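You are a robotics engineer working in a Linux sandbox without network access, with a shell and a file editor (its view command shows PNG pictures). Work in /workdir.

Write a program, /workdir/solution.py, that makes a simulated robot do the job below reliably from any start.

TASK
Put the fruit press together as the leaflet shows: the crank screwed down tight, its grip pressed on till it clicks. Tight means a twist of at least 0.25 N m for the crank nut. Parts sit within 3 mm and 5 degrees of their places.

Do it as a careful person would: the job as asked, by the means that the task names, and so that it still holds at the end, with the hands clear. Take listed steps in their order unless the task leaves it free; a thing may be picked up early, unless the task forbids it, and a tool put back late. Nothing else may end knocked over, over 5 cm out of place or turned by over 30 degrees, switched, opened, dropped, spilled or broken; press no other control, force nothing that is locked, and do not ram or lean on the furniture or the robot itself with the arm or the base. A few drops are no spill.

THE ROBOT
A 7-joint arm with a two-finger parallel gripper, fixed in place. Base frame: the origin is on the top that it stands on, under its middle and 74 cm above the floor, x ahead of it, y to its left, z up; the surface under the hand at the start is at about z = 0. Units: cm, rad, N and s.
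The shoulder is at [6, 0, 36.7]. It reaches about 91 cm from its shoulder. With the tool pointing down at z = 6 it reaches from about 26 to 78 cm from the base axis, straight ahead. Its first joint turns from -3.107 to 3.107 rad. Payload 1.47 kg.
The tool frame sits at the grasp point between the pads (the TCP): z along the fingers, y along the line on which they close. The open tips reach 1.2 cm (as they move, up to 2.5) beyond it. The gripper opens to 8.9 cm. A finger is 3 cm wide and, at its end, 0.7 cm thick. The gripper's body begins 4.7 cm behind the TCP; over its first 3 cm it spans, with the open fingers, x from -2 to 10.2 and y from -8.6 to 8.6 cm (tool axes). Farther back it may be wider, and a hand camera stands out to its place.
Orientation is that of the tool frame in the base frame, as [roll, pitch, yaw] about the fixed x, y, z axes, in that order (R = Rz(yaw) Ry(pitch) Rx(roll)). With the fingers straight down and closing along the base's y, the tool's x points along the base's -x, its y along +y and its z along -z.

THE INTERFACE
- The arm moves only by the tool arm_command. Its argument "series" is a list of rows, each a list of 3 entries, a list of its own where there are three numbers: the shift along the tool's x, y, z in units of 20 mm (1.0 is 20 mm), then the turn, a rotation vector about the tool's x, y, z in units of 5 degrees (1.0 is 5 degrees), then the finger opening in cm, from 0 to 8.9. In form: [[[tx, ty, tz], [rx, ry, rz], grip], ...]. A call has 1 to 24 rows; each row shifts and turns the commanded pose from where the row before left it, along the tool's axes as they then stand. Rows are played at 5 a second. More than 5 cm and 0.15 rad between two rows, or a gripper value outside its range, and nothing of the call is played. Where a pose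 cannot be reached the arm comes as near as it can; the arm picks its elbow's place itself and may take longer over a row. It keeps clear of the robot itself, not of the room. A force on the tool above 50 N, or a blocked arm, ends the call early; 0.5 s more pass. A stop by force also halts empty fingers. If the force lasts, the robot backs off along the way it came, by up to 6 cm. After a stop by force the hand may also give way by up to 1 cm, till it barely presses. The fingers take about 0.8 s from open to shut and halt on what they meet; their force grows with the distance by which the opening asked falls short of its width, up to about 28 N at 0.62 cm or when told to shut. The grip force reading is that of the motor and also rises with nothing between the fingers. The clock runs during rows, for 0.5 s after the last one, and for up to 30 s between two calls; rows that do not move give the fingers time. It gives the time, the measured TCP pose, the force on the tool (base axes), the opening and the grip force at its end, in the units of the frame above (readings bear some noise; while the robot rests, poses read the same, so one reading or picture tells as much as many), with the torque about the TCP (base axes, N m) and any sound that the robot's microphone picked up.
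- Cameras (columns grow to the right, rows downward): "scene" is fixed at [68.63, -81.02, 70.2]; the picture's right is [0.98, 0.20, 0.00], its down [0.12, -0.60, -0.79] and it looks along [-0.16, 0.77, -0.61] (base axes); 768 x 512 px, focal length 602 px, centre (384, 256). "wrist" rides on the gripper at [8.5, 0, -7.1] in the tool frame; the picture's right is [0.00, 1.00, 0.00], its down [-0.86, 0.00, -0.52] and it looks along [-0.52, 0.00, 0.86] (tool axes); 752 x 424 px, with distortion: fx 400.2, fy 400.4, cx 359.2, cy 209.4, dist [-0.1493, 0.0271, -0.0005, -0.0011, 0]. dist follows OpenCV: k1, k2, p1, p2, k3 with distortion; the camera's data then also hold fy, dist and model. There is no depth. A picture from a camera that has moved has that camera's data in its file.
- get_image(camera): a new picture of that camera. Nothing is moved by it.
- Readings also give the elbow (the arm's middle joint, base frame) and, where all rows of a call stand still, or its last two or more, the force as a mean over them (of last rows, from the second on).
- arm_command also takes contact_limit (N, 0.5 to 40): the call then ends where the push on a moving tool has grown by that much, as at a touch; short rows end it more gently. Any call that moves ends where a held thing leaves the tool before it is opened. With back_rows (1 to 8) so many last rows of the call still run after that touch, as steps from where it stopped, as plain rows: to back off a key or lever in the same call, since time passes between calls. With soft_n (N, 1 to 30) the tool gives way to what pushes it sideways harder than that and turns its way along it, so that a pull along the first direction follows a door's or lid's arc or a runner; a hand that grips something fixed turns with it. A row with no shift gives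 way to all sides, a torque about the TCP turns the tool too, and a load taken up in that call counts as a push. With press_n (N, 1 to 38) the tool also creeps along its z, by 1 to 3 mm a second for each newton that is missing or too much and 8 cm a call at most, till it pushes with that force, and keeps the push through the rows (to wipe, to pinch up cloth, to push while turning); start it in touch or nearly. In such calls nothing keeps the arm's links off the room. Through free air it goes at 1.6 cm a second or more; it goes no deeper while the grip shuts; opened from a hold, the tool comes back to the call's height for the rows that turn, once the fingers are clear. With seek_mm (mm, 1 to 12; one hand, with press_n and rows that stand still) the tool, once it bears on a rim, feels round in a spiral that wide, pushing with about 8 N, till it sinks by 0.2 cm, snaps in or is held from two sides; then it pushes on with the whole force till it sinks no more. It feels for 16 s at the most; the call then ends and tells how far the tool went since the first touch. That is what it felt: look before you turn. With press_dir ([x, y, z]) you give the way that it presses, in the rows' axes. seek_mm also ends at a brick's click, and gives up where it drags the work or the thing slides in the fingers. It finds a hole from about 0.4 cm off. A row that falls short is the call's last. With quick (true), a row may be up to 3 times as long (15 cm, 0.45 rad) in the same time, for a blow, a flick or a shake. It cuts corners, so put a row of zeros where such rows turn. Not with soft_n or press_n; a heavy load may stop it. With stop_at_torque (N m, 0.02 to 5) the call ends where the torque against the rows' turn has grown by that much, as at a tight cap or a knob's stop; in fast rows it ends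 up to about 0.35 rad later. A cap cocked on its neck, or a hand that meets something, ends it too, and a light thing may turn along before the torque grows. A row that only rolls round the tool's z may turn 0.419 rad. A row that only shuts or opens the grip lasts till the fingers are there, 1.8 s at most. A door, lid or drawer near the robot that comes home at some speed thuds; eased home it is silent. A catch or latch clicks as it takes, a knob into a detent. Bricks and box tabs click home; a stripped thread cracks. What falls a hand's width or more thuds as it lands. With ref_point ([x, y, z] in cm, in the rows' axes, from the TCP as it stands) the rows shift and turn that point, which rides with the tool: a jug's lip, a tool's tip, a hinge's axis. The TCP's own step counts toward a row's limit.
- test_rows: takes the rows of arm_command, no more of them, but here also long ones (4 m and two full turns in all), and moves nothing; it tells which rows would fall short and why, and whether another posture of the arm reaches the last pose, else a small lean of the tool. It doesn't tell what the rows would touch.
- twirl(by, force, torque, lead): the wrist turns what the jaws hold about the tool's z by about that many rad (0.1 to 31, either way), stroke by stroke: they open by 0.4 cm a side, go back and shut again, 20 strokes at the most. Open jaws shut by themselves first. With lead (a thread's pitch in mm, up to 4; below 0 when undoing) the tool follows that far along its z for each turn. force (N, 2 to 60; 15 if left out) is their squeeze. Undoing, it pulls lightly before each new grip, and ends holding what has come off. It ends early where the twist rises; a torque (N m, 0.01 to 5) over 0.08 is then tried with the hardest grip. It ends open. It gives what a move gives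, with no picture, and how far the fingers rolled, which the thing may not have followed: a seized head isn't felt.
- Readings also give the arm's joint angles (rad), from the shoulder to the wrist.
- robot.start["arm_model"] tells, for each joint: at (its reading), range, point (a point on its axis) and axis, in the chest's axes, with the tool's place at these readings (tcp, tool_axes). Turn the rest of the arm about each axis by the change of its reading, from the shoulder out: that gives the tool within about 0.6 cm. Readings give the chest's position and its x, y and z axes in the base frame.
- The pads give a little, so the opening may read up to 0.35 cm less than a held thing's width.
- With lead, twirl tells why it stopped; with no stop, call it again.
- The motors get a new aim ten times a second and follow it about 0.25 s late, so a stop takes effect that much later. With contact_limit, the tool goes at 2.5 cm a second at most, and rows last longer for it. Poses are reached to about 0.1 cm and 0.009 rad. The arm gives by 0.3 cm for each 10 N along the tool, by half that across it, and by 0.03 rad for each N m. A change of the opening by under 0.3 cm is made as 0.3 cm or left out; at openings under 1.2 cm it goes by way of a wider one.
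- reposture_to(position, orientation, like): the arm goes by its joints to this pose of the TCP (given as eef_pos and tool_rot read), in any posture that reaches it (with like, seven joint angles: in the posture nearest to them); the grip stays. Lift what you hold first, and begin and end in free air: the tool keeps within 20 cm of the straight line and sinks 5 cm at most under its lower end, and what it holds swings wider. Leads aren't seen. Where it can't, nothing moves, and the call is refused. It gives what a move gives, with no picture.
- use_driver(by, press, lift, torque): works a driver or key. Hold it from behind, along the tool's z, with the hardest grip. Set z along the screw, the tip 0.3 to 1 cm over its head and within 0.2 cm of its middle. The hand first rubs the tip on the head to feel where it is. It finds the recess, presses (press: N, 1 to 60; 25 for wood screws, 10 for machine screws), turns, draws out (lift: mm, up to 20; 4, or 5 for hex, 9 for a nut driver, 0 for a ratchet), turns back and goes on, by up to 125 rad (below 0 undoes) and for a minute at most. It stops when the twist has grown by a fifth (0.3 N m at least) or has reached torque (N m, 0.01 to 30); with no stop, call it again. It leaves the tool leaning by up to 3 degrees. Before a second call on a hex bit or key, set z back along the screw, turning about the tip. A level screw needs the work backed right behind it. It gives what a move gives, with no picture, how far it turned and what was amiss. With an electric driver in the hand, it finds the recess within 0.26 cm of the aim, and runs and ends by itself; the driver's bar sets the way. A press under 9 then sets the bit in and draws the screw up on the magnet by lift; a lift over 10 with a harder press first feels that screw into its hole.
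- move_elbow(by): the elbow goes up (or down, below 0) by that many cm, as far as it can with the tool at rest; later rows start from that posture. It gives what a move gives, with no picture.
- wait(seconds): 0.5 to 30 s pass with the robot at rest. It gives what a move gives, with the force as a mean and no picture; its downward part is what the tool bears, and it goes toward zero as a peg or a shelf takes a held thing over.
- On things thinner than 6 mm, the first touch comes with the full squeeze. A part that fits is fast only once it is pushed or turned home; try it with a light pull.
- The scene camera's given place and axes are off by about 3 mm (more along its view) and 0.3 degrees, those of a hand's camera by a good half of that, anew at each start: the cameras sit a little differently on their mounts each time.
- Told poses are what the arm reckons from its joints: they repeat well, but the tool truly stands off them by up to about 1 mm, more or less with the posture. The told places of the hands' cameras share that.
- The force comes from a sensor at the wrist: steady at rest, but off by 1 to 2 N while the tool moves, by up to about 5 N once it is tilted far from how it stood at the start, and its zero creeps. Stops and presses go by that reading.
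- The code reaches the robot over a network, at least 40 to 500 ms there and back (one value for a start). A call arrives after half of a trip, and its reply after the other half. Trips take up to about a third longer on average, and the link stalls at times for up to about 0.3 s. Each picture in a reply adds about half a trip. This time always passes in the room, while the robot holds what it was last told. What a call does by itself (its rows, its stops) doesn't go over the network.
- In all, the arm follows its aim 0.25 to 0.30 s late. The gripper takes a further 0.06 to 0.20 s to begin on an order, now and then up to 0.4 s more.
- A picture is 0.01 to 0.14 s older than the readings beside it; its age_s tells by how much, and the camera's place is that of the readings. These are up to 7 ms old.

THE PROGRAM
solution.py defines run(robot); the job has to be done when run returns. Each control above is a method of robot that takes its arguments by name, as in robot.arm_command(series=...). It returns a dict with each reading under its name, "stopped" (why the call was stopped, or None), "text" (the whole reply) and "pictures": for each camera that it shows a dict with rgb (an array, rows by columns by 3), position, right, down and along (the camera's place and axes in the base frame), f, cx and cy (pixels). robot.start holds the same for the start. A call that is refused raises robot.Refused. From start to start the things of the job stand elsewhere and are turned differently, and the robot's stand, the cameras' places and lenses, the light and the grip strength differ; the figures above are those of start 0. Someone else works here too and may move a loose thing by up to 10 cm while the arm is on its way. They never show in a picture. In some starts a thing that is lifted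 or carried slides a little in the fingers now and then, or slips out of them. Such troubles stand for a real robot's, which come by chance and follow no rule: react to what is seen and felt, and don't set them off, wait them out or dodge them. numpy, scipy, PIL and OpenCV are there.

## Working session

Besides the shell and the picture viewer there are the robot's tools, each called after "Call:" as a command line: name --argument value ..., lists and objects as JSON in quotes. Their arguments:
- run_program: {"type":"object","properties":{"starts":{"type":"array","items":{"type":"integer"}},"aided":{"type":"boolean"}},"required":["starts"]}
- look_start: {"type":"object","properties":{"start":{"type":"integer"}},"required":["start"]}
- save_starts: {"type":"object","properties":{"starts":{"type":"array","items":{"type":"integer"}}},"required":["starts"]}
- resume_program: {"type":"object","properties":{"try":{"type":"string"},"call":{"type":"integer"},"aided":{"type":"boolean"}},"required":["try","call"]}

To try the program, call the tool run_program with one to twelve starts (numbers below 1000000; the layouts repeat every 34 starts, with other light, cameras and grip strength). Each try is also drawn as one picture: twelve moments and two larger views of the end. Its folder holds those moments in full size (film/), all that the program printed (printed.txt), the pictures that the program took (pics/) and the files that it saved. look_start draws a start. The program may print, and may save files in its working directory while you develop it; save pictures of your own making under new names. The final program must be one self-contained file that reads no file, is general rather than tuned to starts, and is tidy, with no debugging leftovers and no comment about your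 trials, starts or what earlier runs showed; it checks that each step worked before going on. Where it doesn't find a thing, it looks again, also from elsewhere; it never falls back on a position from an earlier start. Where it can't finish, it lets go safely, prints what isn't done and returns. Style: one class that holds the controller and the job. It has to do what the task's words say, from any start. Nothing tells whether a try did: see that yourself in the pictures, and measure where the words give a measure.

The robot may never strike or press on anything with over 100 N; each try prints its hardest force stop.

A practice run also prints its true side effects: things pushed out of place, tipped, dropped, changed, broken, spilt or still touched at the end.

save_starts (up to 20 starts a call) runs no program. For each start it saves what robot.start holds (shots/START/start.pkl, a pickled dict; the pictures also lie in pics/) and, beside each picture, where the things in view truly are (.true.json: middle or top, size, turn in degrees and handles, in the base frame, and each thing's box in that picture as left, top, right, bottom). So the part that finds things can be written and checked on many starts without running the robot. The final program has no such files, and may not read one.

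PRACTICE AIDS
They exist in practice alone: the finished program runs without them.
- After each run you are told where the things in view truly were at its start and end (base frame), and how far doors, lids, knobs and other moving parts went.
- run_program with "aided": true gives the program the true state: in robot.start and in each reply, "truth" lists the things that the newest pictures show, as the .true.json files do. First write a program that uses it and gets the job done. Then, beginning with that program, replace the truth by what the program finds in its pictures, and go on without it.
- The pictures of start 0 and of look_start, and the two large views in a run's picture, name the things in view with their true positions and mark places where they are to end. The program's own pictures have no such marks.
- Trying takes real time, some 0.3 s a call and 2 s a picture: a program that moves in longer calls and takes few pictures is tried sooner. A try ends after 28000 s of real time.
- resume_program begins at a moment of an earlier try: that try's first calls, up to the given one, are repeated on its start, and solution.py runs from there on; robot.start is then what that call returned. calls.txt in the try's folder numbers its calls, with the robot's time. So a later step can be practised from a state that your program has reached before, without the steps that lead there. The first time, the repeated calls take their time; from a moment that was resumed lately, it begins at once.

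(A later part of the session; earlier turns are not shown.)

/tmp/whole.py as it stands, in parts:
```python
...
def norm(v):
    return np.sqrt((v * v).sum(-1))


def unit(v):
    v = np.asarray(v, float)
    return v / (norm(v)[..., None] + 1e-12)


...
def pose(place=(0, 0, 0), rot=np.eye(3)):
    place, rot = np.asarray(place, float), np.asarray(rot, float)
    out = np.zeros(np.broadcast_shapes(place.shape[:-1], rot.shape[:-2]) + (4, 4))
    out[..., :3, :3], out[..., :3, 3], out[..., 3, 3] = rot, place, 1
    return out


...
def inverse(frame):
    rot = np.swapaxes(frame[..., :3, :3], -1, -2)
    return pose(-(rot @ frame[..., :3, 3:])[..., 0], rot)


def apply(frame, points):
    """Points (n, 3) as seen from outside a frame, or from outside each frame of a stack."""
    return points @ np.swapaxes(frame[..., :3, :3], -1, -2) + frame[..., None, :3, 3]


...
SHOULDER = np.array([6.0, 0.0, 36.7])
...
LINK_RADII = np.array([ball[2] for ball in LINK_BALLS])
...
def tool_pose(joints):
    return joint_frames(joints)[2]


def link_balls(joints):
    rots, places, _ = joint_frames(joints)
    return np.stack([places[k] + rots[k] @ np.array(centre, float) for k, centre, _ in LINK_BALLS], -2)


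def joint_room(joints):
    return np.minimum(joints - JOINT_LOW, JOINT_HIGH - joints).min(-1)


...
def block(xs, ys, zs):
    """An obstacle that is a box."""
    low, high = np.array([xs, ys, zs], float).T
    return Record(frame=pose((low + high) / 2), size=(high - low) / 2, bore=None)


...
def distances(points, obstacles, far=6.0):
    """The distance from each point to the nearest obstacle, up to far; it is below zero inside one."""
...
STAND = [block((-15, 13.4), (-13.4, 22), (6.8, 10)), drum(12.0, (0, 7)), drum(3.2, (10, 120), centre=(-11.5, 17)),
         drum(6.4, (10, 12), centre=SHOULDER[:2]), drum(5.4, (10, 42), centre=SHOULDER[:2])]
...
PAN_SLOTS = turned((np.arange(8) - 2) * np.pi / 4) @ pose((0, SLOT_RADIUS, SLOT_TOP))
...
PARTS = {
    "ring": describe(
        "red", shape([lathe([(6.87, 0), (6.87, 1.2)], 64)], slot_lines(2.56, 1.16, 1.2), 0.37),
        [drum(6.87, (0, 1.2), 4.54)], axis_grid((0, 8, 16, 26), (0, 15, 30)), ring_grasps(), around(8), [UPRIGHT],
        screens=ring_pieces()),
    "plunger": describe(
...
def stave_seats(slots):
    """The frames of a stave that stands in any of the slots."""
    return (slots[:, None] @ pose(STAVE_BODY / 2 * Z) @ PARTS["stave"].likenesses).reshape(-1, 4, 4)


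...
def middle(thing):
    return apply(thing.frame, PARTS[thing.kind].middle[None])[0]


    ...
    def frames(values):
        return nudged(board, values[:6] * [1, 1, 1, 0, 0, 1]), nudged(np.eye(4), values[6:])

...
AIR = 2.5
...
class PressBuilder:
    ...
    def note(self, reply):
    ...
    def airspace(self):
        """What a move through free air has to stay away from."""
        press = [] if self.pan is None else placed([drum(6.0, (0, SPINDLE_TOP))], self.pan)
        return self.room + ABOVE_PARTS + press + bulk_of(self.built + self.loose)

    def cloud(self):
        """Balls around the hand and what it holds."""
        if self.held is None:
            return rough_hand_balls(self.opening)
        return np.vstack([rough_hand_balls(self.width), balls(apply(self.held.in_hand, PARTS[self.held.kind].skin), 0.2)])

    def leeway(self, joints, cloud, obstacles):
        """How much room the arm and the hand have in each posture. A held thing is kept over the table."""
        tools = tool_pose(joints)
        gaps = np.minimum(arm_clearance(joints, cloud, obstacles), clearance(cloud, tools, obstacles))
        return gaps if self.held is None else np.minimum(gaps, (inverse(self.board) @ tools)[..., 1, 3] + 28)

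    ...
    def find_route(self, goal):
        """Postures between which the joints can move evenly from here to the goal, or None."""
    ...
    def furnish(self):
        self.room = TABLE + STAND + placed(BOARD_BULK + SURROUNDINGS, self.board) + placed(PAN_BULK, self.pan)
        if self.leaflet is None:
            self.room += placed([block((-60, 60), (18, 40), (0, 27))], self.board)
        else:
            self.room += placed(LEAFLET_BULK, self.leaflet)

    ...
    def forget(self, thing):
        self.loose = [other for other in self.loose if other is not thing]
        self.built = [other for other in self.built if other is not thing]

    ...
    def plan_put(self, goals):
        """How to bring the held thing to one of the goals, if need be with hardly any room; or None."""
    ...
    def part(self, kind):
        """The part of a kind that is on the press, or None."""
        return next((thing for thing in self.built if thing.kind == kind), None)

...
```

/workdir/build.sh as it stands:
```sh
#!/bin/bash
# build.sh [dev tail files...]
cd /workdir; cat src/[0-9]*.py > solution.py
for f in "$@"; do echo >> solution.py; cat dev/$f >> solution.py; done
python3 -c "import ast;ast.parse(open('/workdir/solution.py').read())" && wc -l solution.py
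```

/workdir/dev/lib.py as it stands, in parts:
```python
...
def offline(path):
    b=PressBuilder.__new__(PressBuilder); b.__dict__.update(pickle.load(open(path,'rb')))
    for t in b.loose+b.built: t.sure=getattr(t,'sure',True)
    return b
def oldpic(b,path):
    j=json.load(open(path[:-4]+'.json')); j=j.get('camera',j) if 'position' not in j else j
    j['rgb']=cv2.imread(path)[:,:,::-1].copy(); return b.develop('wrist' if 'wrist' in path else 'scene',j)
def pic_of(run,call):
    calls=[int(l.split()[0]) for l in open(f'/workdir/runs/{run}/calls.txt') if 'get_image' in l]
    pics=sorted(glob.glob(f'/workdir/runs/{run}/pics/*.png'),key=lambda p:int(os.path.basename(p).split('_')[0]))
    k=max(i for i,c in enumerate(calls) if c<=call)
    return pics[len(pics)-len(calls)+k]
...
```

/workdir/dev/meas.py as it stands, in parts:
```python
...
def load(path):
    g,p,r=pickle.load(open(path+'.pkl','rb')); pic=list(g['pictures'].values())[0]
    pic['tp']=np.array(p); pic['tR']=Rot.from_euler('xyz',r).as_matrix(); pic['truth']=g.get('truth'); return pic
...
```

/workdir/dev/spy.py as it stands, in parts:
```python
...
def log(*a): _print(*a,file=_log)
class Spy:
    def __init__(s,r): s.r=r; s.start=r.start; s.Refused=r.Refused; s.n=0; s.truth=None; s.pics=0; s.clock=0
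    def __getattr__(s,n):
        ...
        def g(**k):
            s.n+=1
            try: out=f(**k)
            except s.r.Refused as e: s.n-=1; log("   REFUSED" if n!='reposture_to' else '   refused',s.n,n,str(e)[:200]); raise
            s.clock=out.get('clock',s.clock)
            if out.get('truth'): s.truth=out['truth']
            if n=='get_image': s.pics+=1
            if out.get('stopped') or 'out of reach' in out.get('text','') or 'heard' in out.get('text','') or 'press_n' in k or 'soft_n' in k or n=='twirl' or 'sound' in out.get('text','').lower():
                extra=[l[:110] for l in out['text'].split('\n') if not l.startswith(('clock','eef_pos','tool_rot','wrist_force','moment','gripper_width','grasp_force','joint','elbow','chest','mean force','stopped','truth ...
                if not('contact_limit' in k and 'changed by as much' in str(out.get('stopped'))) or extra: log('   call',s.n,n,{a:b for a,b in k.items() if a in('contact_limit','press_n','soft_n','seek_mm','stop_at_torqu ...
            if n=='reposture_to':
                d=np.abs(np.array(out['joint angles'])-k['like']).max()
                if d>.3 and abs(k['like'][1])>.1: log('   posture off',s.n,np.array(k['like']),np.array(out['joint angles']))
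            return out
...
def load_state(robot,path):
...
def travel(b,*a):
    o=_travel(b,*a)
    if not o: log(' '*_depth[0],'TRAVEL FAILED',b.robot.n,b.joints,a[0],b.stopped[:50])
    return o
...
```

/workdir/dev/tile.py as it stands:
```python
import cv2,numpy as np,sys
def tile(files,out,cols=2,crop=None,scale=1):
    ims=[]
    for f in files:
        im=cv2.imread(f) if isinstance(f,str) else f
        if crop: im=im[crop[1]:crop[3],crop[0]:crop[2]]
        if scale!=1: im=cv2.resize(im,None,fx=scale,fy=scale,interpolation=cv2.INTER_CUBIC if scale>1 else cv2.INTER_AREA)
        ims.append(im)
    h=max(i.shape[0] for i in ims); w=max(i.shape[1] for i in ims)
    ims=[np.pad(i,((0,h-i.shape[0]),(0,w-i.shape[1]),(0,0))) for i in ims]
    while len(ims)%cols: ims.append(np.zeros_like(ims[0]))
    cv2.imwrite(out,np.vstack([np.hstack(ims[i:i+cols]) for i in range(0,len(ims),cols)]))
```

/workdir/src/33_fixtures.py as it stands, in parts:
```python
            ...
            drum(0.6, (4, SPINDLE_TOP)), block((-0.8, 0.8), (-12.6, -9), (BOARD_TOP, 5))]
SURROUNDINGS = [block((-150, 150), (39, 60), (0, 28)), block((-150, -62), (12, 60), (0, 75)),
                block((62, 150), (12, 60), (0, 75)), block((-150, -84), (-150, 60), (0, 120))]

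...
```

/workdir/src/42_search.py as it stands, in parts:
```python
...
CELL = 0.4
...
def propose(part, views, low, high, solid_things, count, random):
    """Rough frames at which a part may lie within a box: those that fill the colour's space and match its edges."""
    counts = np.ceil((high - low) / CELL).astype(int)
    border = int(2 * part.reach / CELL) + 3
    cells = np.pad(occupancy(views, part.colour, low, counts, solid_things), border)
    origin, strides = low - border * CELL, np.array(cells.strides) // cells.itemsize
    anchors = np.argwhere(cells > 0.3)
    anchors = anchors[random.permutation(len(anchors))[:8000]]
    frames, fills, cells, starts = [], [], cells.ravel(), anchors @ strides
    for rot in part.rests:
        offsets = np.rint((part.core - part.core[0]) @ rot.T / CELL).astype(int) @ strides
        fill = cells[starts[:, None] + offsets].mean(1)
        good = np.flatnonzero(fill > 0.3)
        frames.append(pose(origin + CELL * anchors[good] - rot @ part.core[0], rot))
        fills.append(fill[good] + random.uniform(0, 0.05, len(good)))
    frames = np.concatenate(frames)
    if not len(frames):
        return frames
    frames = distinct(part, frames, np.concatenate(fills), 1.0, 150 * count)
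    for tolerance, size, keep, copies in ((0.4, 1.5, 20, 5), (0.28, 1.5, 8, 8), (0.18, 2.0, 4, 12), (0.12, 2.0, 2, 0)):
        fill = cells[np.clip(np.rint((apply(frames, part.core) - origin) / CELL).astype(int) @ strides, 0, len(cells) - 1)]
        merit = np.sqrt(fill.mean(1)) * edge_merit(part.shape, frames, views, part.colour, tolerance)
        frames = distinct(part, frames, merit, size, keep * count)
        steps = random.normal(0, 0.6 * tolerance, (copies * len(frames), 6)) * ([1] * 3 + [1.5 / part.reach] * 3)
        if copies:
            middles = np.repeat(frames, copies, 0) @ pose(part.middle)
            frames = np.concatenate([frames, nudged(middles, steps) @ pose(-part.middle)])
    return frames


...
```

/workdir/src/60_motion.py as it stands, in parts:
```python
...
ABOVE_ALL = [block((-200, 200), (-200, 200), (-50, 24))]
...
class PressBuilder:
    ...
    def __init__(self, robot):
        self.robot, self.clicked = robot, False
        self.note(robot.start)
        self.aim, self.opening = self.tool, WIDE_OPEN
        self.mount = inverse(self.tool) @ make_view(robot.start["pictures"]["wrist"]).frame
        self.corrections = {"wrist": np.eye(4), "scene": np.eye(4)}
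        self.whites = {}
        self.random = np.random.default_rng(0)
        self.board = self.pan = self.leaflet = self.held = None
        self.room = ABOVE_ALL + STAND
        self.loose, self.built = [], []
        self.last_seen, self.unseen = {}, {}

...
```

```bash
cd /workdir && cat runs/030_start15/printed.txt | head -20; sed -n 60,92p runs/030_start15/calls.txt | cut -c1-260; grep -n "call 7[6-9]\|call 8[0-6]\|refused 7\|refused 8\|posture off" runs/030_start15/log.txt | head -20 | cut -c1-330; grep -l "leant\|blocked" runs/0[23]*/log.txt
```

```text
The press is put together.
60 117.7 s reposture_to
61 119.5 s reposture_to
62 121.4 s reposture_to
63 121.6 s get_image
64 124.8 s arm_command
65 126.7 s reposture_to
66 128.6 s reposture_to
67 130.6 s reposture_to
68 132.4 s reposture_to
69 134.4 s arm_command
70 134.6 s get_image
71 137.6 s arm_command
72 139.6 s arm_command
73 140.9 s arm_command
74 143.1 s arm_command
75 144.9 s arm_command
76 145.2 s get_image
77 147.3 s reposture_to
78 150.8 s arm_command
79 153.0 s arm_command
80 155.3 s arm_command
81 157.5 s arm_command
82 159.0 s reposture_to
83 160.4 s arm_command
84 160.7 s get_image
85 162.3 s reposture_to
86 164.7 s arm_command
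87 167.7 s arm_command
88 169.9 s reposture_to
89 171.6 s reposture_to
90 173.4 s reposture_to
91 175.8 s arm_command
92 181.4 s arm_command
15:   refused 77 reposture_to it found no way there; nothing moved
16:   refused 78 reposture_to it found no way there; nothing moved
17:   refused 79 reposture_to it found no way there; nothing moved
20:   refused 80 reposture_to it found no way there; nothing moved
21:   call 82 reposture_to {} F [-0.2 -0.9  0. ] M [0.03 0.08 0.16] w 0.99 | the arm was blocked; the commanded pose is now the measured one | ['the forearm leant on something, up to 66 N']
24:   refused 82 reposture_to it found no way there; nothing moved
25:   call 83 arm_command {} F [-0.1 -2.7  0.5] M [0.04 0.1  0.26] w 0.99 | stopped in row 2: the arm was blocked (forearm on something outside); the commanded pose i | ['the forearm leant on something, up to 46 N']
29:   call 85 reposture_to {} F [ 0.4 -1.3  0.1] M [0.02 0.06 0.13] w 0.99 | the arm was blocked (forearm on something outside); the commanded pose is now the measured | ['the forearm leant on something, up to 34 N', 'hardest press of base, trunk or arm so far: 32 N']
30:   posture off 85 [-2.02 -0.83  0.78  1.33 -1.9  -0.79  2.51] [-1.8  -0.89  0.79  1.68 -1.83 -0.6   2.31]
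36:   refused 85 reposture_to it found no way there; nothing moved
37:   call 86 arm_command {} F [ 0.5 -1.2  0.1] M [0.01 0.06 0.12] w 0.99 | stopped in row 3: the arm was blocked (forearm on something outside); the commanded pose i | ['the forearm leant on something, up to 34 N', 'hardest press of base, trunk or arm so far: 32 N']
39:   refused 86 reposture_to it found no way there; nothing moved
389:  crank True 1 [-0.07 -0.07 20.8 ] yaw 66 call 763
391:  crank True 1 [-0.07 -0.08 20.69] yaw -109 call 771
393:  crank True 1 [-0.02 -0.06 20.57] yaw 70 call 779
395:  crank True 1 [-0.06 -0.08 20.5 ] yaw -110 call 787
397:  crank True 1 [-0.04 -0.05 20.39] yaw 69 call 795
399:  crank True 1 [-0.03 -0.08 20.31] yaw -109 call 803
401:  crank True 1 [ 0.   -0.04 20.21] yaw 69 call 811
403:  crank True 1 [-0.02 -0.08 20.13] yaw -110 call 819
runs/020_start7/log.txt
runs/030_start15/log.txt
```

View /workdir/runs/030_start15/film.png

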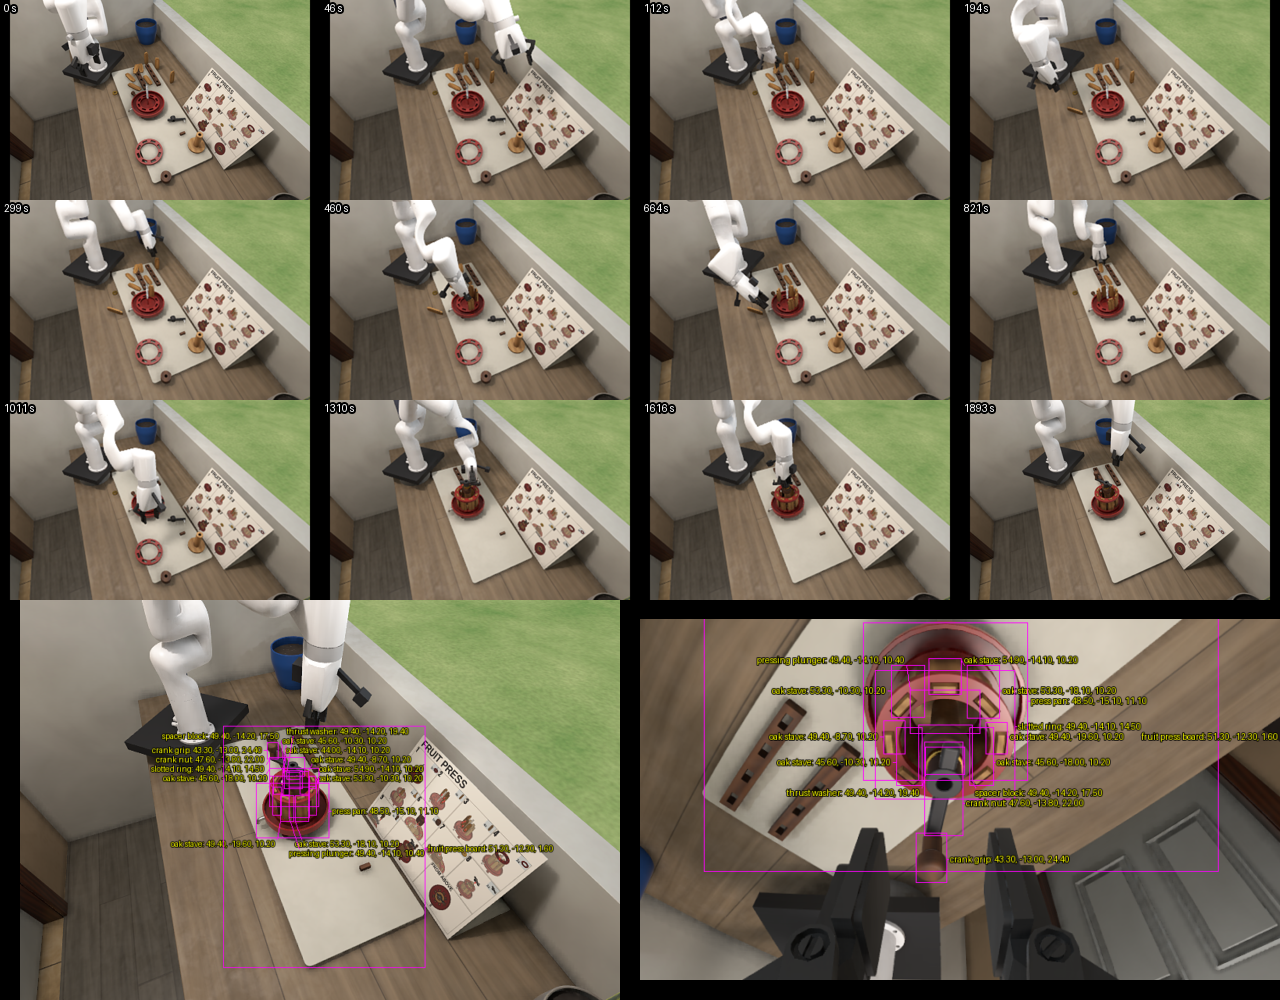

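```bash
cd /workdir && cat > /tmp/a.py <<'E'
exec(open('/workdir/dev/lib.py').read())
b=offline(glob.glob('/workdir/runs/030_start15/state_c_stave_55.pkl')[0])
print(b.board)
print('shoulder on board',apply(inverse(b.board),SHOULDER[None]))
for j in ([-1.51,-0.81,0.92,1.96,-1.81,-0.42,2.04],[-1.82,-0.9,0.78,1.67,-1.85,-0.62,2.34],[-1.74,-0.89,0.79,1.74,-1.78,-0.53,2.24]):
    j=np.array(j); c=link_balls(j)
    print(j,'tool',tool_pose(j)[:3,3])
    for k in range(2,9): print(k,c[k],apply(inverse(b.board),c[k][None])[0],LINK_RADII[k],'gap',distances(c[k][None],b.room,30)-LINK_RADII[k])
E
python3 /tmp/a.py; grep -n "leant\|blocked" runs/020_start7/log.txt | head -3 | cut -c1-300; sed -n 8,24p runs/030_start15/log.txt | cut -c1-220; ls runs/030_start15/film
```

```text
[[  0.707   0.707   0.     49.507]
 [ -0.707   0.707   0.    -14.173]
 [  0.      0.      1.      0.011]
 [  0.      0.      0.      1.   ]]
shoulder on board [[-40.789 -20.736  36.689]]
[-1.51 -0.81  0.92  1.96 -1.81 -0.42  2.04] tool [61.06  -2.167 60.43 ]
2 [ 9.013 19.247 59.206] [-52.266  -4.994  59.195] 8.0 gap [9.436]
3 [14.207 20.886 66.018] [-49.751  -0.163  66.006] 6.5 gap [10.762]
4 [20.407 15.963 67.172] [-41.887   0.738  67.161] 5.5 gap [17.552]
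5 [25.831 11.655 68.183] [-35.005   1.527  68.171] 5.0 gap [23.955]
6 [29.899  8.425 68.941] [-29.844   2.119  68.929] 5.0 gap [25.]
7 [34.968  7.305 71.597] [-25.468   4.91   71.586] 4.8 gap [25.2]
8 [39.041  4.555 72.641] [-20.642   5.845  72.63 ] 4.8 gap [25.2]
[-1.82 -0.9   0.78  1.67 -1.85 -0.62  2.34] tool [58.396 -8.204 72.967]
2 [14.667 19.084 57.837] [-48.152  -1.113  57.825] 8.0 gap [11.071]
3 [18.798 21.78  65.028] [-47.137   3.715  65.017] 6.5 gap [10.516]
4 [23.203 16.389 68.969] [-40.21    3.017  68.958] 5.5 gap [18.069]
5 [27.058 11.671 72.417] [-34.149   2.405  72.406] 5.0 gap [24.458]
6 [29.948  8.133 75.003] [-29.603   1.947  74.992] 5.0 gap [25.]
7 [34.078  6.975 78.953] [-25.864   4.048  78.942] 4.8 gap [25.2]
8 [37.061  3.974 81.664] [-21.633   4.034  81.653] 4.8 gap [25.2]
[-1.74 -0.89  0.79  1.74 -1.78 -0.53  2.24] tool [59.072 -6.988 72.835]
2 [13.119 19.522 58.013] [-49.558  -1.897  58.002] 8.0 gap [10.653]
3 [17.313 21.939 65.268] [-48.299   2.777  65.256] 6.5 gap [10.016]
4 [22.07  16.52  68.733] [-41.104   2.308  68.722] 5.5 gap [17.534]
5 [26.233 11.778 71.765] [-34.808   1.898  71.754] 5.0 gap [24.008]
6 [29.355  8.222 74.039] [-30.086   1.59   74.028] 5.0 gap [25.]
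7 [33.495  6.977 77.952] [-26.278   3.637  77.94 ] 4.8 gap [25.2]
8 [36.662  3.947 80.408] [-21.895   3.734  80.397] 4.8 gap [25.2]
12:   call 5 arm_command {} F [-0.2  0.3  0. ] M [-0.05 -0.01 -0.02] w 5.57 | stopped in row 1: the arm was blocked (arm near the robot's body); the commanded pose is n | ['stops so far: 1']
put_aside() -> None [calls 56-55 pic 15 cpu 0] 
 inspect([30.38 25.    6.59], 12, 25, 2) -> None [calls 56-63 pic 17 cpu 0] 
 plan_transfer(stave[-41.19  14.3    6.61] t0 q0.88, arr) -> plan(stave g129 w1.0 c1.4 tilt 20/20 open 3.2/3.2) [calls 64-63 pic 17 cpu 1] 
  sight(stave[-41.19  14.3    6.61] t0 q0.88) -> [-0.07 -0.05  0.01] [calls 70-70 pic 18 cpu 0] 
  close_on(arr, 1.00) -> True [calls 71-73 pic 18 cpu 0] 
  measure_held() -> True [calls 76-76 pic 19 cpu 0] q0.91 w0.99 moved [-0.05  0.01  0.06] [0.04 0.12 0.11]
 take(plan(stave g129 w1.0 c1.4 tilt 20/20 open 3.2/3.2)) -> True [calls 64-76 pic 19 cpu 0] 
   refused 77 reposture_to it found no way there; nothing moved
   refused 78 reposture_to it found no way there; nothing moved
   refused 79 reposture_to it found no way there; nothing moved
   TRAVEL FAILED 80 [-1.51 -0.81  0.92  1.96 -1.81 -0.42  2.04] [-0.34 -0.35  0.1   2.46  0.18  0.7  -0.35] 
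 bring_over(arr, 2.30) -> None [calls 77-80 pic 19 cpu 0] 
   refused 80 reposture_to it found no way there; nothing moved
   call 82 reposture_to {} F [-0.2 -0.9  0. ] M [0.03 0.08 0.16] w 0.99 | the arm was blocked; the commanded pose is now the measured one | ['the forearm leant on something, up to 66 N']
   TRAVEL FAILED 82 [-1.82 -0.9   0.78  1.67 -1.85 -0.62  2.34] [-0.47 -0.36  0.23  2.46  0.25  0.71 -0.41] the arm was blocked; the commanded pose is now the
 bring_over(arr, 2.30) -> None [calls 81-82 pic 19 cpu 0] 
   refused 82 reposture_to it found no way there; nothing moved
00_0s.png
01_46s.png
02_112s.png
03_194s.png
04_299s.png
05_460s.png
06_664s.png
07_821s.png
08_1011s.png
09_1310s.png
10_1616s.png
11_1893s.png
```

```bash
cd /workdir && ls runs/030_start15/pics | sed -n 38,48p; python3 - <<'E'
exec(open('/workdir/dev/lib.py').read())
print(pic_of('030_start15',84),pic_of('030_start15',76))
import json
for c in (76,84):
    j=json.load(open(pic_of('030_start15',c)[:-4]+'.json')); print({k:j[k] for k in j if k in('position','along','right','down')} or j.keys())
cv2.imwrite('/tmp/v.png',np.vstack([cv2.imread(pic_of('030_start15',c)) for c in (76,84)]))
E
```

```text
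079_wrist.png
088_wrist.json
088_wrist.png
095_wrist.json
095_wrist.png
1001_wrist.json
1001_wrist.png
1010_wrist.json
1010_wrist.png
1013_wrist.json
1013_wrist.png
/workdir/runs/030_start15/pics/110_wrist.png /workdir/runs/030_start15/pics/095_wrist.png
{'position': [32.02, 29.55, 36.03], 'right': [0.9458, -0.3249, 0.0017], 'down': [-0.3189, -0.9273, 0.1959], 'along': [-0.0622, -0.1858, -0.9806]}
{'position': [54.01, -1.42, 81.25], 'right': [-0.4764, -0.8309, 0.2876], 'down': [-0.5727, 0.0451, -0.8185], 'along': [0.6672, -0.5546, -0.4973]}
```

View /tmp/v.png

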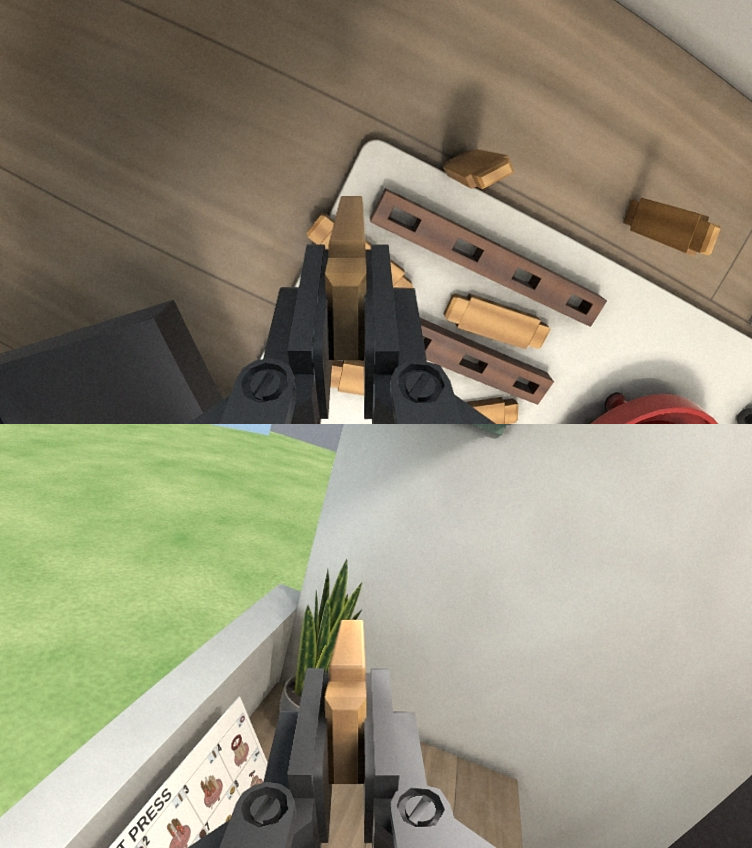

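```bash
cd /workdir && python3 - <<'E'
import json,glob
out=[]
for p in glob.glob('runs/*/pics/*wrist.json'):
    j=json.load(open(p))
    a=j['along']; 
    if a[2]>-0.35: out.append((a[2],p,j['position'],a))
out.sort(reverse=True)
print(len(out))
for o in out[:25]: print(o)
E
cat shots/15/pics/000_scene.true.json | python3 -c "
import json,sys
for t in json.load(sys.stdin)['things']: 
    if 'stave' not in t['name']: print({k:t[k] for k in t if k in ('name','centre','size','top')})"
```

```text
351
(0.7937, 'runs/030_start11/pics/999_wrist.json', [45.25, -8.55, 24.52], [0.2334, 0.5618, 0.7937])
(0.7929, 'runs/030_start11/pics/1002_wrist.json', [45.24, -8.57, 18.36], [0.2339, 0.5627, 0.7929])
(0.787, 'runs/029_start0/pics/1535_wrist.json', [47.18, -7.89, 24.75], [0.0882, 0.6106, 0.787])
(0.7805, 'runs/029_start0/pics/1538_wrist.json', [46.82, -7.92, 18.64], [0.1178, 0.6139, 0.7805])
(0.5144, 'runs/030_start15/pics/539_wrist.json', [35.62, -28.1, 4.81], [0.6061, 0.6067, 0.5144])
(0.5138, 'runs/030_start15/pics/529_wrist.json', [39.09, -24.59, 23.72], [0.6066, 0.6066, 0.5138])
(0.5135, 'runs/030_start15/pics/532_wrist.json', [39.12, -24.65, 7.04], [0.6067, 0.6069, 0.5135])
(0.4927, 'runs/030_start11/pics/445_wrist.json', [42.33, -14.76, 23.99], [-0.0022, 0.8702, 0.4927])
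(0.4914, 'runs/030_start11/pics/448_wrist.json', [42.41, -14.83, 7.31], [-0.0031, 0.8709, 0.4914])
(0.2993, 'runs/013_start1/pics/896_wrist.json', [26.91, -15.56, 7.06], [0.6687, 0.6807, 0.2993])
(0.295, 'runs/013_start1/pics/849_wrist.json', [30.28, -11.98, 8.36], [0.6794, 0.6718, 0.295])
(0.2714, 'runs/030_start4/pics/283_wrist.json', [13.05, -30.12, 25.19], [0.9625, 0.0027, 0.2714])
(0.2697, 'runs/013_start1/pics/686_wrist.json', [30.18, -12.02, 25.19], [0.6851, 0.6766, 0.2697])
(0.2675, 'runs/030_start4/pics/286_wrist.json', [13.02, -30.03, 8.49], [0.9636, 0.0017, 0.2675])
(0.267, 'runs/029_start2/pics/491_wrist.json', [30.31, -12.11, 23.8], [0.6814, 0.6815, 0.267])
(0.2663, 'runs/029_start2/pics/495_wrist.json', [30.36, -12.06, 7.08], [0.6818, 0.6815, 0.2663])
(0.2647, 'runs/019_start4/pics/518_wrist.json', [14.48, -45.71, 8.79], [0.6771, 0.6867, 0.2647])
(0.2647, 'runs/018_start4/pics/517_wrist.json', [14.47, -45.72, 8.77], [0.677, 0.6869, 0.2647])
(0.2638, 'runs/014_start4/pics/516_wrist.json', [14.46, -45.74, 7.48], [0.6786, 0.6855, 0.2638])
(0.263, 'runs/029_start2/pics/503_wrist.json', [26.87, -15.07, 6.19], [0.699, 0.665, 0.263])
(0.262, 'runs/029_start2/pics/435_wrist.json', [27.03, 15.24, 6.22], [0.6828, -0.682, 0.262])
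(0.2619, 'runs/013_start1/pics/807_wrist.json', [30.17, -12.06, 8.65], [0.6818, 0.683, 0.2619])
(0.2615, 'runs/030_start17/pics/444_wrist.json', [13.03, -20.07, 25.21], [0.9652, -0.0032, 0.2615])
(0.2604, 'runs/029_start2/pics/424_wrist.json', [30.41, 12.02, 23.88], [0.6817, -0.6837, 0.2604])
(0.2597, 'runs/029_start2/pics/427_wrist.json', [30.4, 11.99, 7.2], [0.6812, -0.6844, 0.2597])
{'name': 'slotted ring', 'centre': [61.7, -40.1, 2.0], 'size': [13.6, 13.6, 1.2]}
{'name': 'pressing plunger', 'centre': [82.9, -28.0, 7.0], 'size': [8.7, 8.7, 11.2]}
{'name': 'spacer block', 'centre': [74.0, -48.9, 2.9], 'size': [4.8, 4.8, 3.0]}
{'name': 'thrust washer', 'centre': [23.3, -10.1, 0.4], 'size': [3.4, 3.4, 0.8]}
{'name': 'crank nut', 'centre': [68.7, -17.2, 2.7], 'size': [10.6, 3.0, 4.5]}
{'name': 'crank grip', 'centre': [36.8, -8.3, 2.6], 'size': [2.6, 2.6, 4.2]}
{'name': 'press pan', 'centre': [48.6, -15.1, 11.1], 'size': [19.6, 22.2, 19.4]}
{'name': 'fruit press board', 'centre': [51.3, -12.4, 1.6], 'size': [84.0, 32.0, 3.1]}
```

```bash
cd /workdir && python3 - <<'E'
import cv2,numpy as np
P=['runs/030_start11/pics/999_wrist','runs/029_start0/pics/1535_wrist','runs/030_start15/pics/529_wrist','runs/030_start11/pics/445_wrist','runs/030_start4/pics/283_wrist','runs/029_start2/pics/424_wrist']
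I=[cv2.imread(p+'.png') for p in P]
cv2.imwrite('/tmp/v.png',np.vstack([np.hstack(I[i:i+2]) for i in (0,2,4)]))
E
```

```text
(no output)
```

View /tmp/v.png

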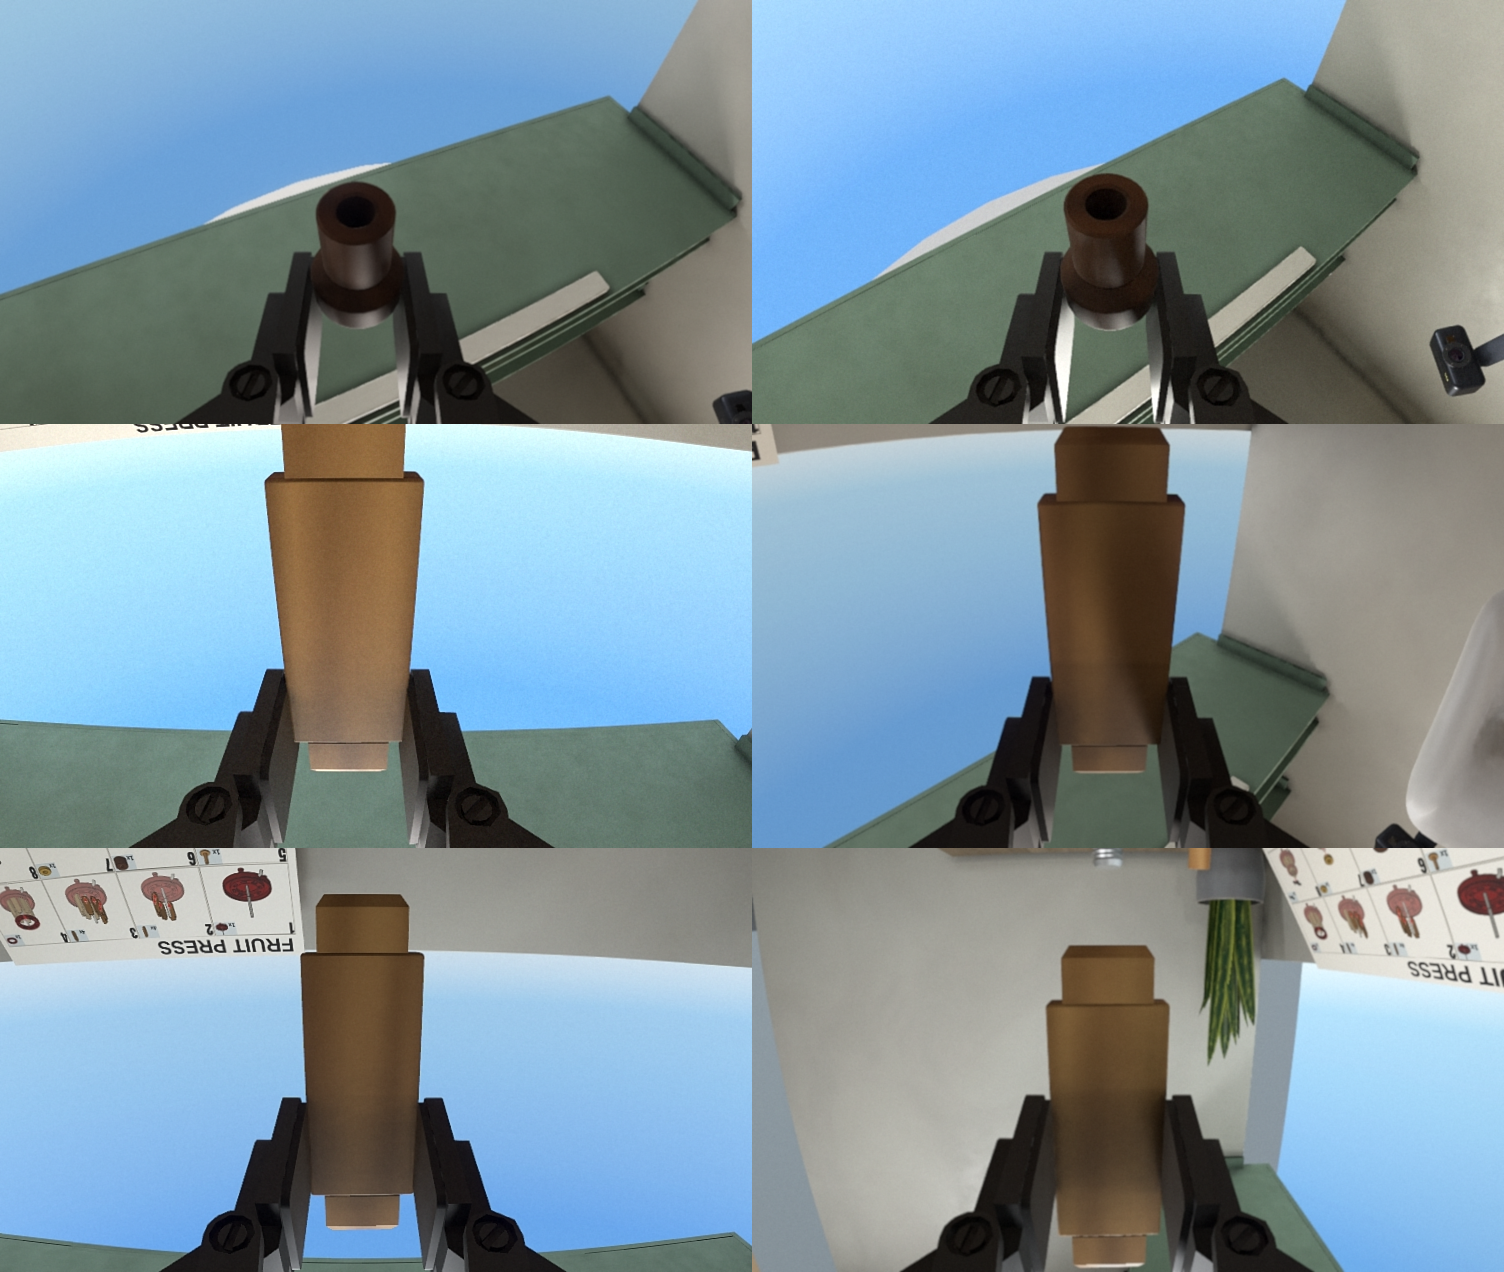

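```bash
cd /workdir && cat > /tmp/a.py <<'E'
exec(open('/workdir/dev/lib.py').read())
def ray(run,pic,uv):
    b=offline(sorted(glob.glob(f'/workdir/runs/{run}/state_c_ring*.pkl')+glob.glob(f'/workdir/runs/{run}/state_c_stave*.pkl'))[0])
    v=oldpic(b,f'/workdir/runs/{run}/pics/{pic}_wrist.png')
    K=np.array([[v.focal[0],0,v.centre[0]],[0,v.focal[1],v.centre[1]],[0,0,1]])
    p=cv2.undistortPointsIter(np.array([[uv]],float),K,v.dist,None,None,(3,50,1e-9))[0,0]
    F=inverse(b.board)@v.frame
    return F[:3,3],unit(F[:3,:3]@np.append(p,1))
def tri(R):
    A=sum(np.eye(3)-np.outer(d,d) for o,d in R); B=sum((np.eye(3)-np.outer(d,d))@o for o,d in R)
    x=np.linalg.solve(A,B); return x,[round(float(norm(np.cross(x-o,d))),2) for o,d in R]
A=('030_start11',999);B=('029_start0',1535);C=('030_start11',445);D=('030_start15',529);E=('029_start2',424)
print('corner',tri([ray(*A,(610,97)),ray(*B,(533,79)),ray(*C,(445,209)),ray(*D,(718,296))]))
print('back corner',tri([ray(*A,(738,210)),ray(*B,(665,170)),ray(*C,(577,276))]))
print('bar',tri([ray(*A,(598,272)),ray(*B,(551,247)),ray(*C,(484,353))]))
for n,r in (('bar a',ray(*A,(598,272))),('bar b',ray(*A,(608,290))),('bar c',ray(*A,(465,340))),('bar d',ray(*A,(300,405))),('edge',ray(*A,(0,297))),('edge',ray(*A,(610,97))),('edge',ray(*D,(0,297))),('r corner',ray(*E,(505,315)))):
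    o,d=r; print(n,o,d,[ (o+d*(z-o[2])/d[2]).round(0) for z in (75,85,95)])
E
python3 /tmp/a.py
```

```text
corner (array([-89.033,  47.562,  86.739]), [0.18, 0.38, 0.5, 0.58])
back corner (array([-90.059,   4.39 ,  88.486]), [1.08, 0.8, 1.81])
bar (array([-44.917,   8.408,  86.398]), [0.24, 0.18, 0.08])
bar a [ 8.031 -4.072 24.218] [-0.639  0.153  0.753] [array([-35.,   6.,  75.]), array([-44.,   8.,  85.]), array([-52.,  10.,  95.])]
bar b [ 8.031 -4.072 24.218] [-0.637  0.11   0.763] [array([-34.,   3.,  75.]), array([-43.,   5.,  85.]), array([-51.,   6.,  95.])]
bar c [ 8.031 -4.072 24.218] [-0.346  0.189  0.919] [array([-11.,   6.,  75.]), array([-15.,   8.,  85.]), array([-19.,  10.,  95.])]
bar d [ 8.031 -4.072 24.218] [0.061 0.22  0.974] [array([11.,  7., 75.]), array([12., 10., 85.]), array([12., 12., 95.])]
edge [ 8.031 -4.072 24.218] [0.543 0.538 0.644] [array([51., 38., 75.]), array([59., 47., 85.]), array([68., 55., 95.])]
edge [ 8.031 -4.072 24.218] [-0.767  0.408  0.496] [array([-71.,  38.,  75.]), array([-86.,  46.,  85.]), array([-101.,   54.,   95.])]
edge [ -0.294 -14.423  23.971] [0.706 0.497 0.504] [array([71., 36., 75.]), array([85., 46., 85.]), array([99., 56., 95.])]
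r corner [-16.482   0.116  24.079] [0.81  0.34  0.478] [array([70., 36., 75.]), array([87., 43., 85.]), array([104.,  51.,  95.])]
```

```bash
cd /workdir && python3 - <<'E'
import re
def sub(f,a,b):
    s=open(f).read(); assert s.count(a)==1,(f,a,s.count(a)); open(f,'w').write(s.replace(a,b))
sub('src/33_fixtures.py','''SURROUNDINGS = [block((-150, 150), (39, 60), (0, 28)), block((-150, -62), (12, 60), (0, 75)),
                block((62, 150), (12, 60), (0, 75)), block((-150, -84), (-150, 60), (0, 120))]''',
'''AWNING = [block((-200, 200), (-200, 200), (80, 120))]
SURROUNDINGS = [block((-150, 150), (39, 60), (0, 28)), block((-150, -62), (12, 60), (0, 75)),
                block((62, 150), (12, 60), (0, 75)), block((-150, -84), (-150, 60), (0, 120)),
                block((84, 150), (-150, 60), (0, 120))] + AWNING''')
sub('src/60_motion.py','self.room = ABOVE_ALL + STAND','self.room = ABOVE_ALL + STAND + AWNING')
sub('src/42_search.py','''        good = np.flatnonzero(fill > 0.3)
        frames.append(pose(origin + CELL * anchors[good] - rot @ part.core[0], rot))
        fills.append(fill[good] + random.uniform(0, 0.05, len(good)))
''','''        good = np.flatnonzero(fill > 0.3)
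        fill = fill[good] + random.uniform(0, 0.05, len(good))
        best = np.argsort(-fill)[:150000 // len(part.rests)]
        frames.append(pose(origin + CELL * anchors[good[best]] - rot @ part.core[0], rot))
        fills.append(fill[best])
''')
E
cat dev/t17.py; python3 dev/t17.py; ls runs | sed 's/_start.*//' | uniq -c | tr '\n' ' '; ls runs/*/survey*.pkl 2>/dev/null | sed 's/_start.*//' | uniq -c; nproc; free -m
```

```text
import resource
exec(open('/workdir/dev/lib.py').read())
def rss(): return resource.getrusage(resource.RUSAGE_SELF).ru_maxrss//1024
print('import',rss())
run='030_start11'; b=offline(glob.glob(f'runs/{run}/state_s1_*')[0])
import re
L=[re.search(r'inspect\(\[(.*?)\], (\d+), (\d+), (\d+)\).*calls (\d+)-(\d+) pic (\d+)',l) for l in open(f'runs/{run}/log.txt')]
for m in [m for m in L if m][:2]:
    V=views_in(b,run,int(m[7]),int(m[4])); print('views',rss()); t=time.time()
    b.take_stock(np.array(m[1].split(),float),int(m[2]),V); print(rss(),time.time()-t,[onb(b,t) for t in b.loose])
import 111
views 117
275 6.0590221881866455 ['ring[18.3 -3.1  1.9] t0 q0.91', 'plunger[37.6  7.6  6.8] t0 q0.83', 'spacer[31.7 -5.   2.9] t1 q0.94', 'nut[21.4 12.4  2.7] t90 q0.71']
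views 275
276 6.212253570556641 ['ring[18.3 -3.1  1.9] t0 q0.91', 'plunger[37.6  7.6  6.8] t0 q0.83', 'spacer[31.7 -5.   2.9] t1 q0.94', 'nut[21.4 12.4  2.7] t90 q0.71', 'washer[-35.4  -4.    1.7] t3 q0.71', 'grip[-23.3 -11.7   2.5] t81 q0.73', 'stave[-43.6   2.3   1.1] t90 q0.77', 'stave[-15.7  -0.2   1.9] t90 q0.76', 'stave[-28.9  -0.7   1.8] t90 q0.75', 'stave[-4.7 21.   5.3] t0 q0.74', 'stave[-29.4   8.4   2.2] t90 q0.66', 'stave[-15.2   9.1   1.9] t90 q0.60', 'stave[-40.4  12.1   3. ] t90 q0.60']
      1 002       1 004       1 005       1 006       1 007       2 008       8 009       1 010       1 011       1 012       1 013       8 014       1 015       1 016       1 017       1 018       1 019       1 020       1 021       1 022       1 023       1 024       1 025       1 026       1 027       6 028       6 029      12 030       1 runs/008
      8 runs/009
2
               total        used        free      shared  buff/cache   available
Mem:            3984         348        3516          13         350        3636
Swap:              0           0           0
```

```bash
cd /workdir && cat > dev/refuse.py <<'E'
def run(robot):
    b=load_state(robot,'/workdir/runs/030_start15/state_c_stave_55.pkl'); b.furnish()
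    rows=[]; R=np.random.default_rng(1); cloud,obs=b.cloud(),b.airspace()
    while len(rows)<160:
        base=np.array([R.uniform(-1.2,.8),R.uniform(-.9,.4),R.normal(0,.5),R.uniform(1.6,2.8),R.normal(0,.9),R.uniform(.2,1.5),R.uniform(-2.5,2.5)])
        d=base-b.joints; goal=b.joints+d*min(1,R.uniform(.5,1)/np.abs(d).max())
        path=np.linspace(b.joints,goal,15)
        if joint_room(goal)<.15 or b.leeway(path[2:],cloud,obs).min()<AIR: continue
        t=tool_pose(goal); a=b.joints
        try:
            b.note(robot.reposture_to(position=t[:3,3].tolist(),like=goal.tolist(),orientation=Rotation.from_matrix(t[:3,:3]).as_euler('xyz').tolist())); ok=1; b.aim=b.tool
        except robot.Refused as e: ok=0; log(str(e))
        rows.append((a,goal,ok,b.joints))
        if b.stopped: log('STOP',b.stopped,b.joints); break
    pickle.dump(rows,open('refuse.pkl','wb')); print(sum(r[2] for r in rows),len(rows))
E
./build.sh spy.py refuse.py
```

```text
2431 solution.py
```

Call:
resume_program --try "030_start15" --call 55

```text
start 15: the program ran to its end; ended at 416 s after 160 calls; force stops 0; side effects: none; picture: runs/031_start15/film.png
truly, at the start (base frame, cm): oak stave middle [26.9, 14.5, 3.6], turned 17.0 degrees; oak stave middle [39.0, 8.3, 1.9], turned 51.0 degrees; oak stave middle [28.7, 18.5, 1.9], turned -148.0 degrees; oak stave middle [39.7, 23.8, 5.3], turned -171.0 degrees; oak stave middle [26.3, 6.1, 1.9], turned -119.0 degrees; oak stave middle [33.5, -1.4, 1.9], turned 78.0 degrees; oak stave middle [30.4, 25.0, 6.7], turned -110.0 degrees; oak stave middle [55.0, 13.6, 5.3], turned -123.0 degrees; slotted ring middle [61.7, -40.1, 2.0], turned 137.0 degrees; pressing plunger middle [82.9, -28.0, 7.0], turned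 -51.0 degrees; spacer block middle [74.0, -48.9, 2.9], turned -67.0 degrees; thrust washer middle [23.3, -10.1, 0.4], turned 73.0 degrees; crank nut middle [68.7, -17.2, 2.7], turned 31.0 degrees; crank grip middle [36.8, -8.3, 2.6], turned -104.0 degrees; press pan middle [48.6, -15.1, 11.1], turned -45.0 degrees; fruit press board middle [51.3, -12.4, 1.6], turned -45.0 degrees
truly, at the end (base frame, cm): oak stave middle [26.9, 14.5, 3.6], turned 17.0 degrees; oak stave middle [39.0, 8.3, 1.9], turned 51.0 degrees; oak stave middle [28.7, 18.5, 1.9], turned -148.0 degrees; oak stave middle [39.7, 23.8, 5.3], turned -171.0 degrees; oak stave middle [26.3, 6.1, 1.9], turned -119.0 degrees; oak stave middle [33.5, -1.4, 1.9], turned 78.0 degrees; oak stave middle [30.4, 25.0, 6.7], turned -110.0 degrees; oak stave middle [55.0, 13.6, 5.3], turned -123.0 degrees; slotted ring middle [61.7, -40.1, 2.0], turned 137.0 degrees; pressing plunger middle [82.9, -28.0, 7.0], turned -51.0 degrees; spacer block middle [74.0, -48.9, 2.9], turned -67.0 degrees; thrust washer middle [23.3, -10.1, 0.4], turned 73.0 degrees; crank nut middle [68.7, -17.2, 2.7], turned 31.0 degrees; crank grip middle [36.8, -8.3, 2.6], turned -104.0 degrees
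160 160
```

```bash
cd /workdir && grep -c "refused" runs/030_start*/log.txt | tr '\n' ' '; python3 - <<'E'
import glob,re,collections
C=collections.Counter()
for f in glob.glob('/workdir/runs/030_start*/log.txt'):
    L=open(f).read().split('\n')
    for i,l in enumerate(L):
        if l.strip().startswith('refused'):
            n=next(x for x in L[i+1:] if re.match(r'\s*\w+\(',x))
            C[(n.strip().split('(')[0], l.split('reposture_to')[1][:60])]+=1
print(C)
E
python3 - <<'E'
s=open('/workdir/dev/spy.py').read()
s=s.replace("""log("   REFUSED" if n!='reposture_to' else '   refused',s.n,n,str(e)[:200]); raise""","""log("   REFUSED" if n!='reposture_to' else '   refused',s.n,n,str(e)[:22],s.joints,k.get('like') and np.array(k['like'])); raise""")
s=s.replace("s.clock=out.get('clock',s.clock)","s.clock=out.get('clock',s.clock); s.joints=np.array(out.get('joint angles',s.joints))")
s=s.replace("s.pics=0; s.clock=0","s.pics=0; s.clock=0; s.joints=np.array(r.start['joint angles'])")
open('/workdir/dev/spy.py','w').write(s)
E
cat > dev/refuse2.py <<'E'
def run(robot):
    b=load_state(robot,'/workdir/runs/030_start15/state_c_stave_55.pkl'); b.furnish()
    log(b.joints,b.tool); b.opening=0.1
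    t=[t for t in b.loose if t.kind=='stave' and norm(apply(inverse(b.board),middle(t)[None])[0]-[-41.2,14.3,6.6])<2][0]; b.forget(t)
    b.held=Record(kind='stave',in_hand=inverse(PARTS['stave'].grasps[129]),width=b.width,quality=0.)
    s=sorted(PAN_SLOTS[:4], key=lambda slot: norm((b.pan @ slot)[:3, 3] - SHOULDER))[0]
    v=b.plan_put(b.pan@stave_seats(s[None])); log(v.joints,v.start)
    for k in range(4): log(np.array(b.find_route(v.joints)))
    log(b.travel(v.joints,v.start),b.joints)
E
./build.sh spy.py refuse2.py
```

```text
runs/030_start10/log.txt:0 runs/030_start11/log.txt:7 runs/030_start12/log.txt:0 runs/030_start13/log.txt:0 runs/030_start14/log.txt:6 runs/030_start15/log.txt:16 runs/030_start16/log.txt:6 runs/030_start17/log.txt:4 runs/030_start4/log.txt:0 runs/030_start7/log.txt:2 runs/030_start8/log.txt:19 runs/030_start9/log.txt:20 Counter({('measure_held', ' it found no way there; nothing moved'): 39, ('inspect', ' it found no way there; nothing moved'): 30, ('bring_over', ' it found no way there; nothing moved'): 5, ('lay_down', ' it found no way there; nothing moved'): 2, ('put_aside', ' it found no way there; nothing moved'): 2, ('take', ' it found no way there; nothing moved'): 1, ('sight', ' it found no way there; nothing moved'): 1})
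2425 solution.py
```

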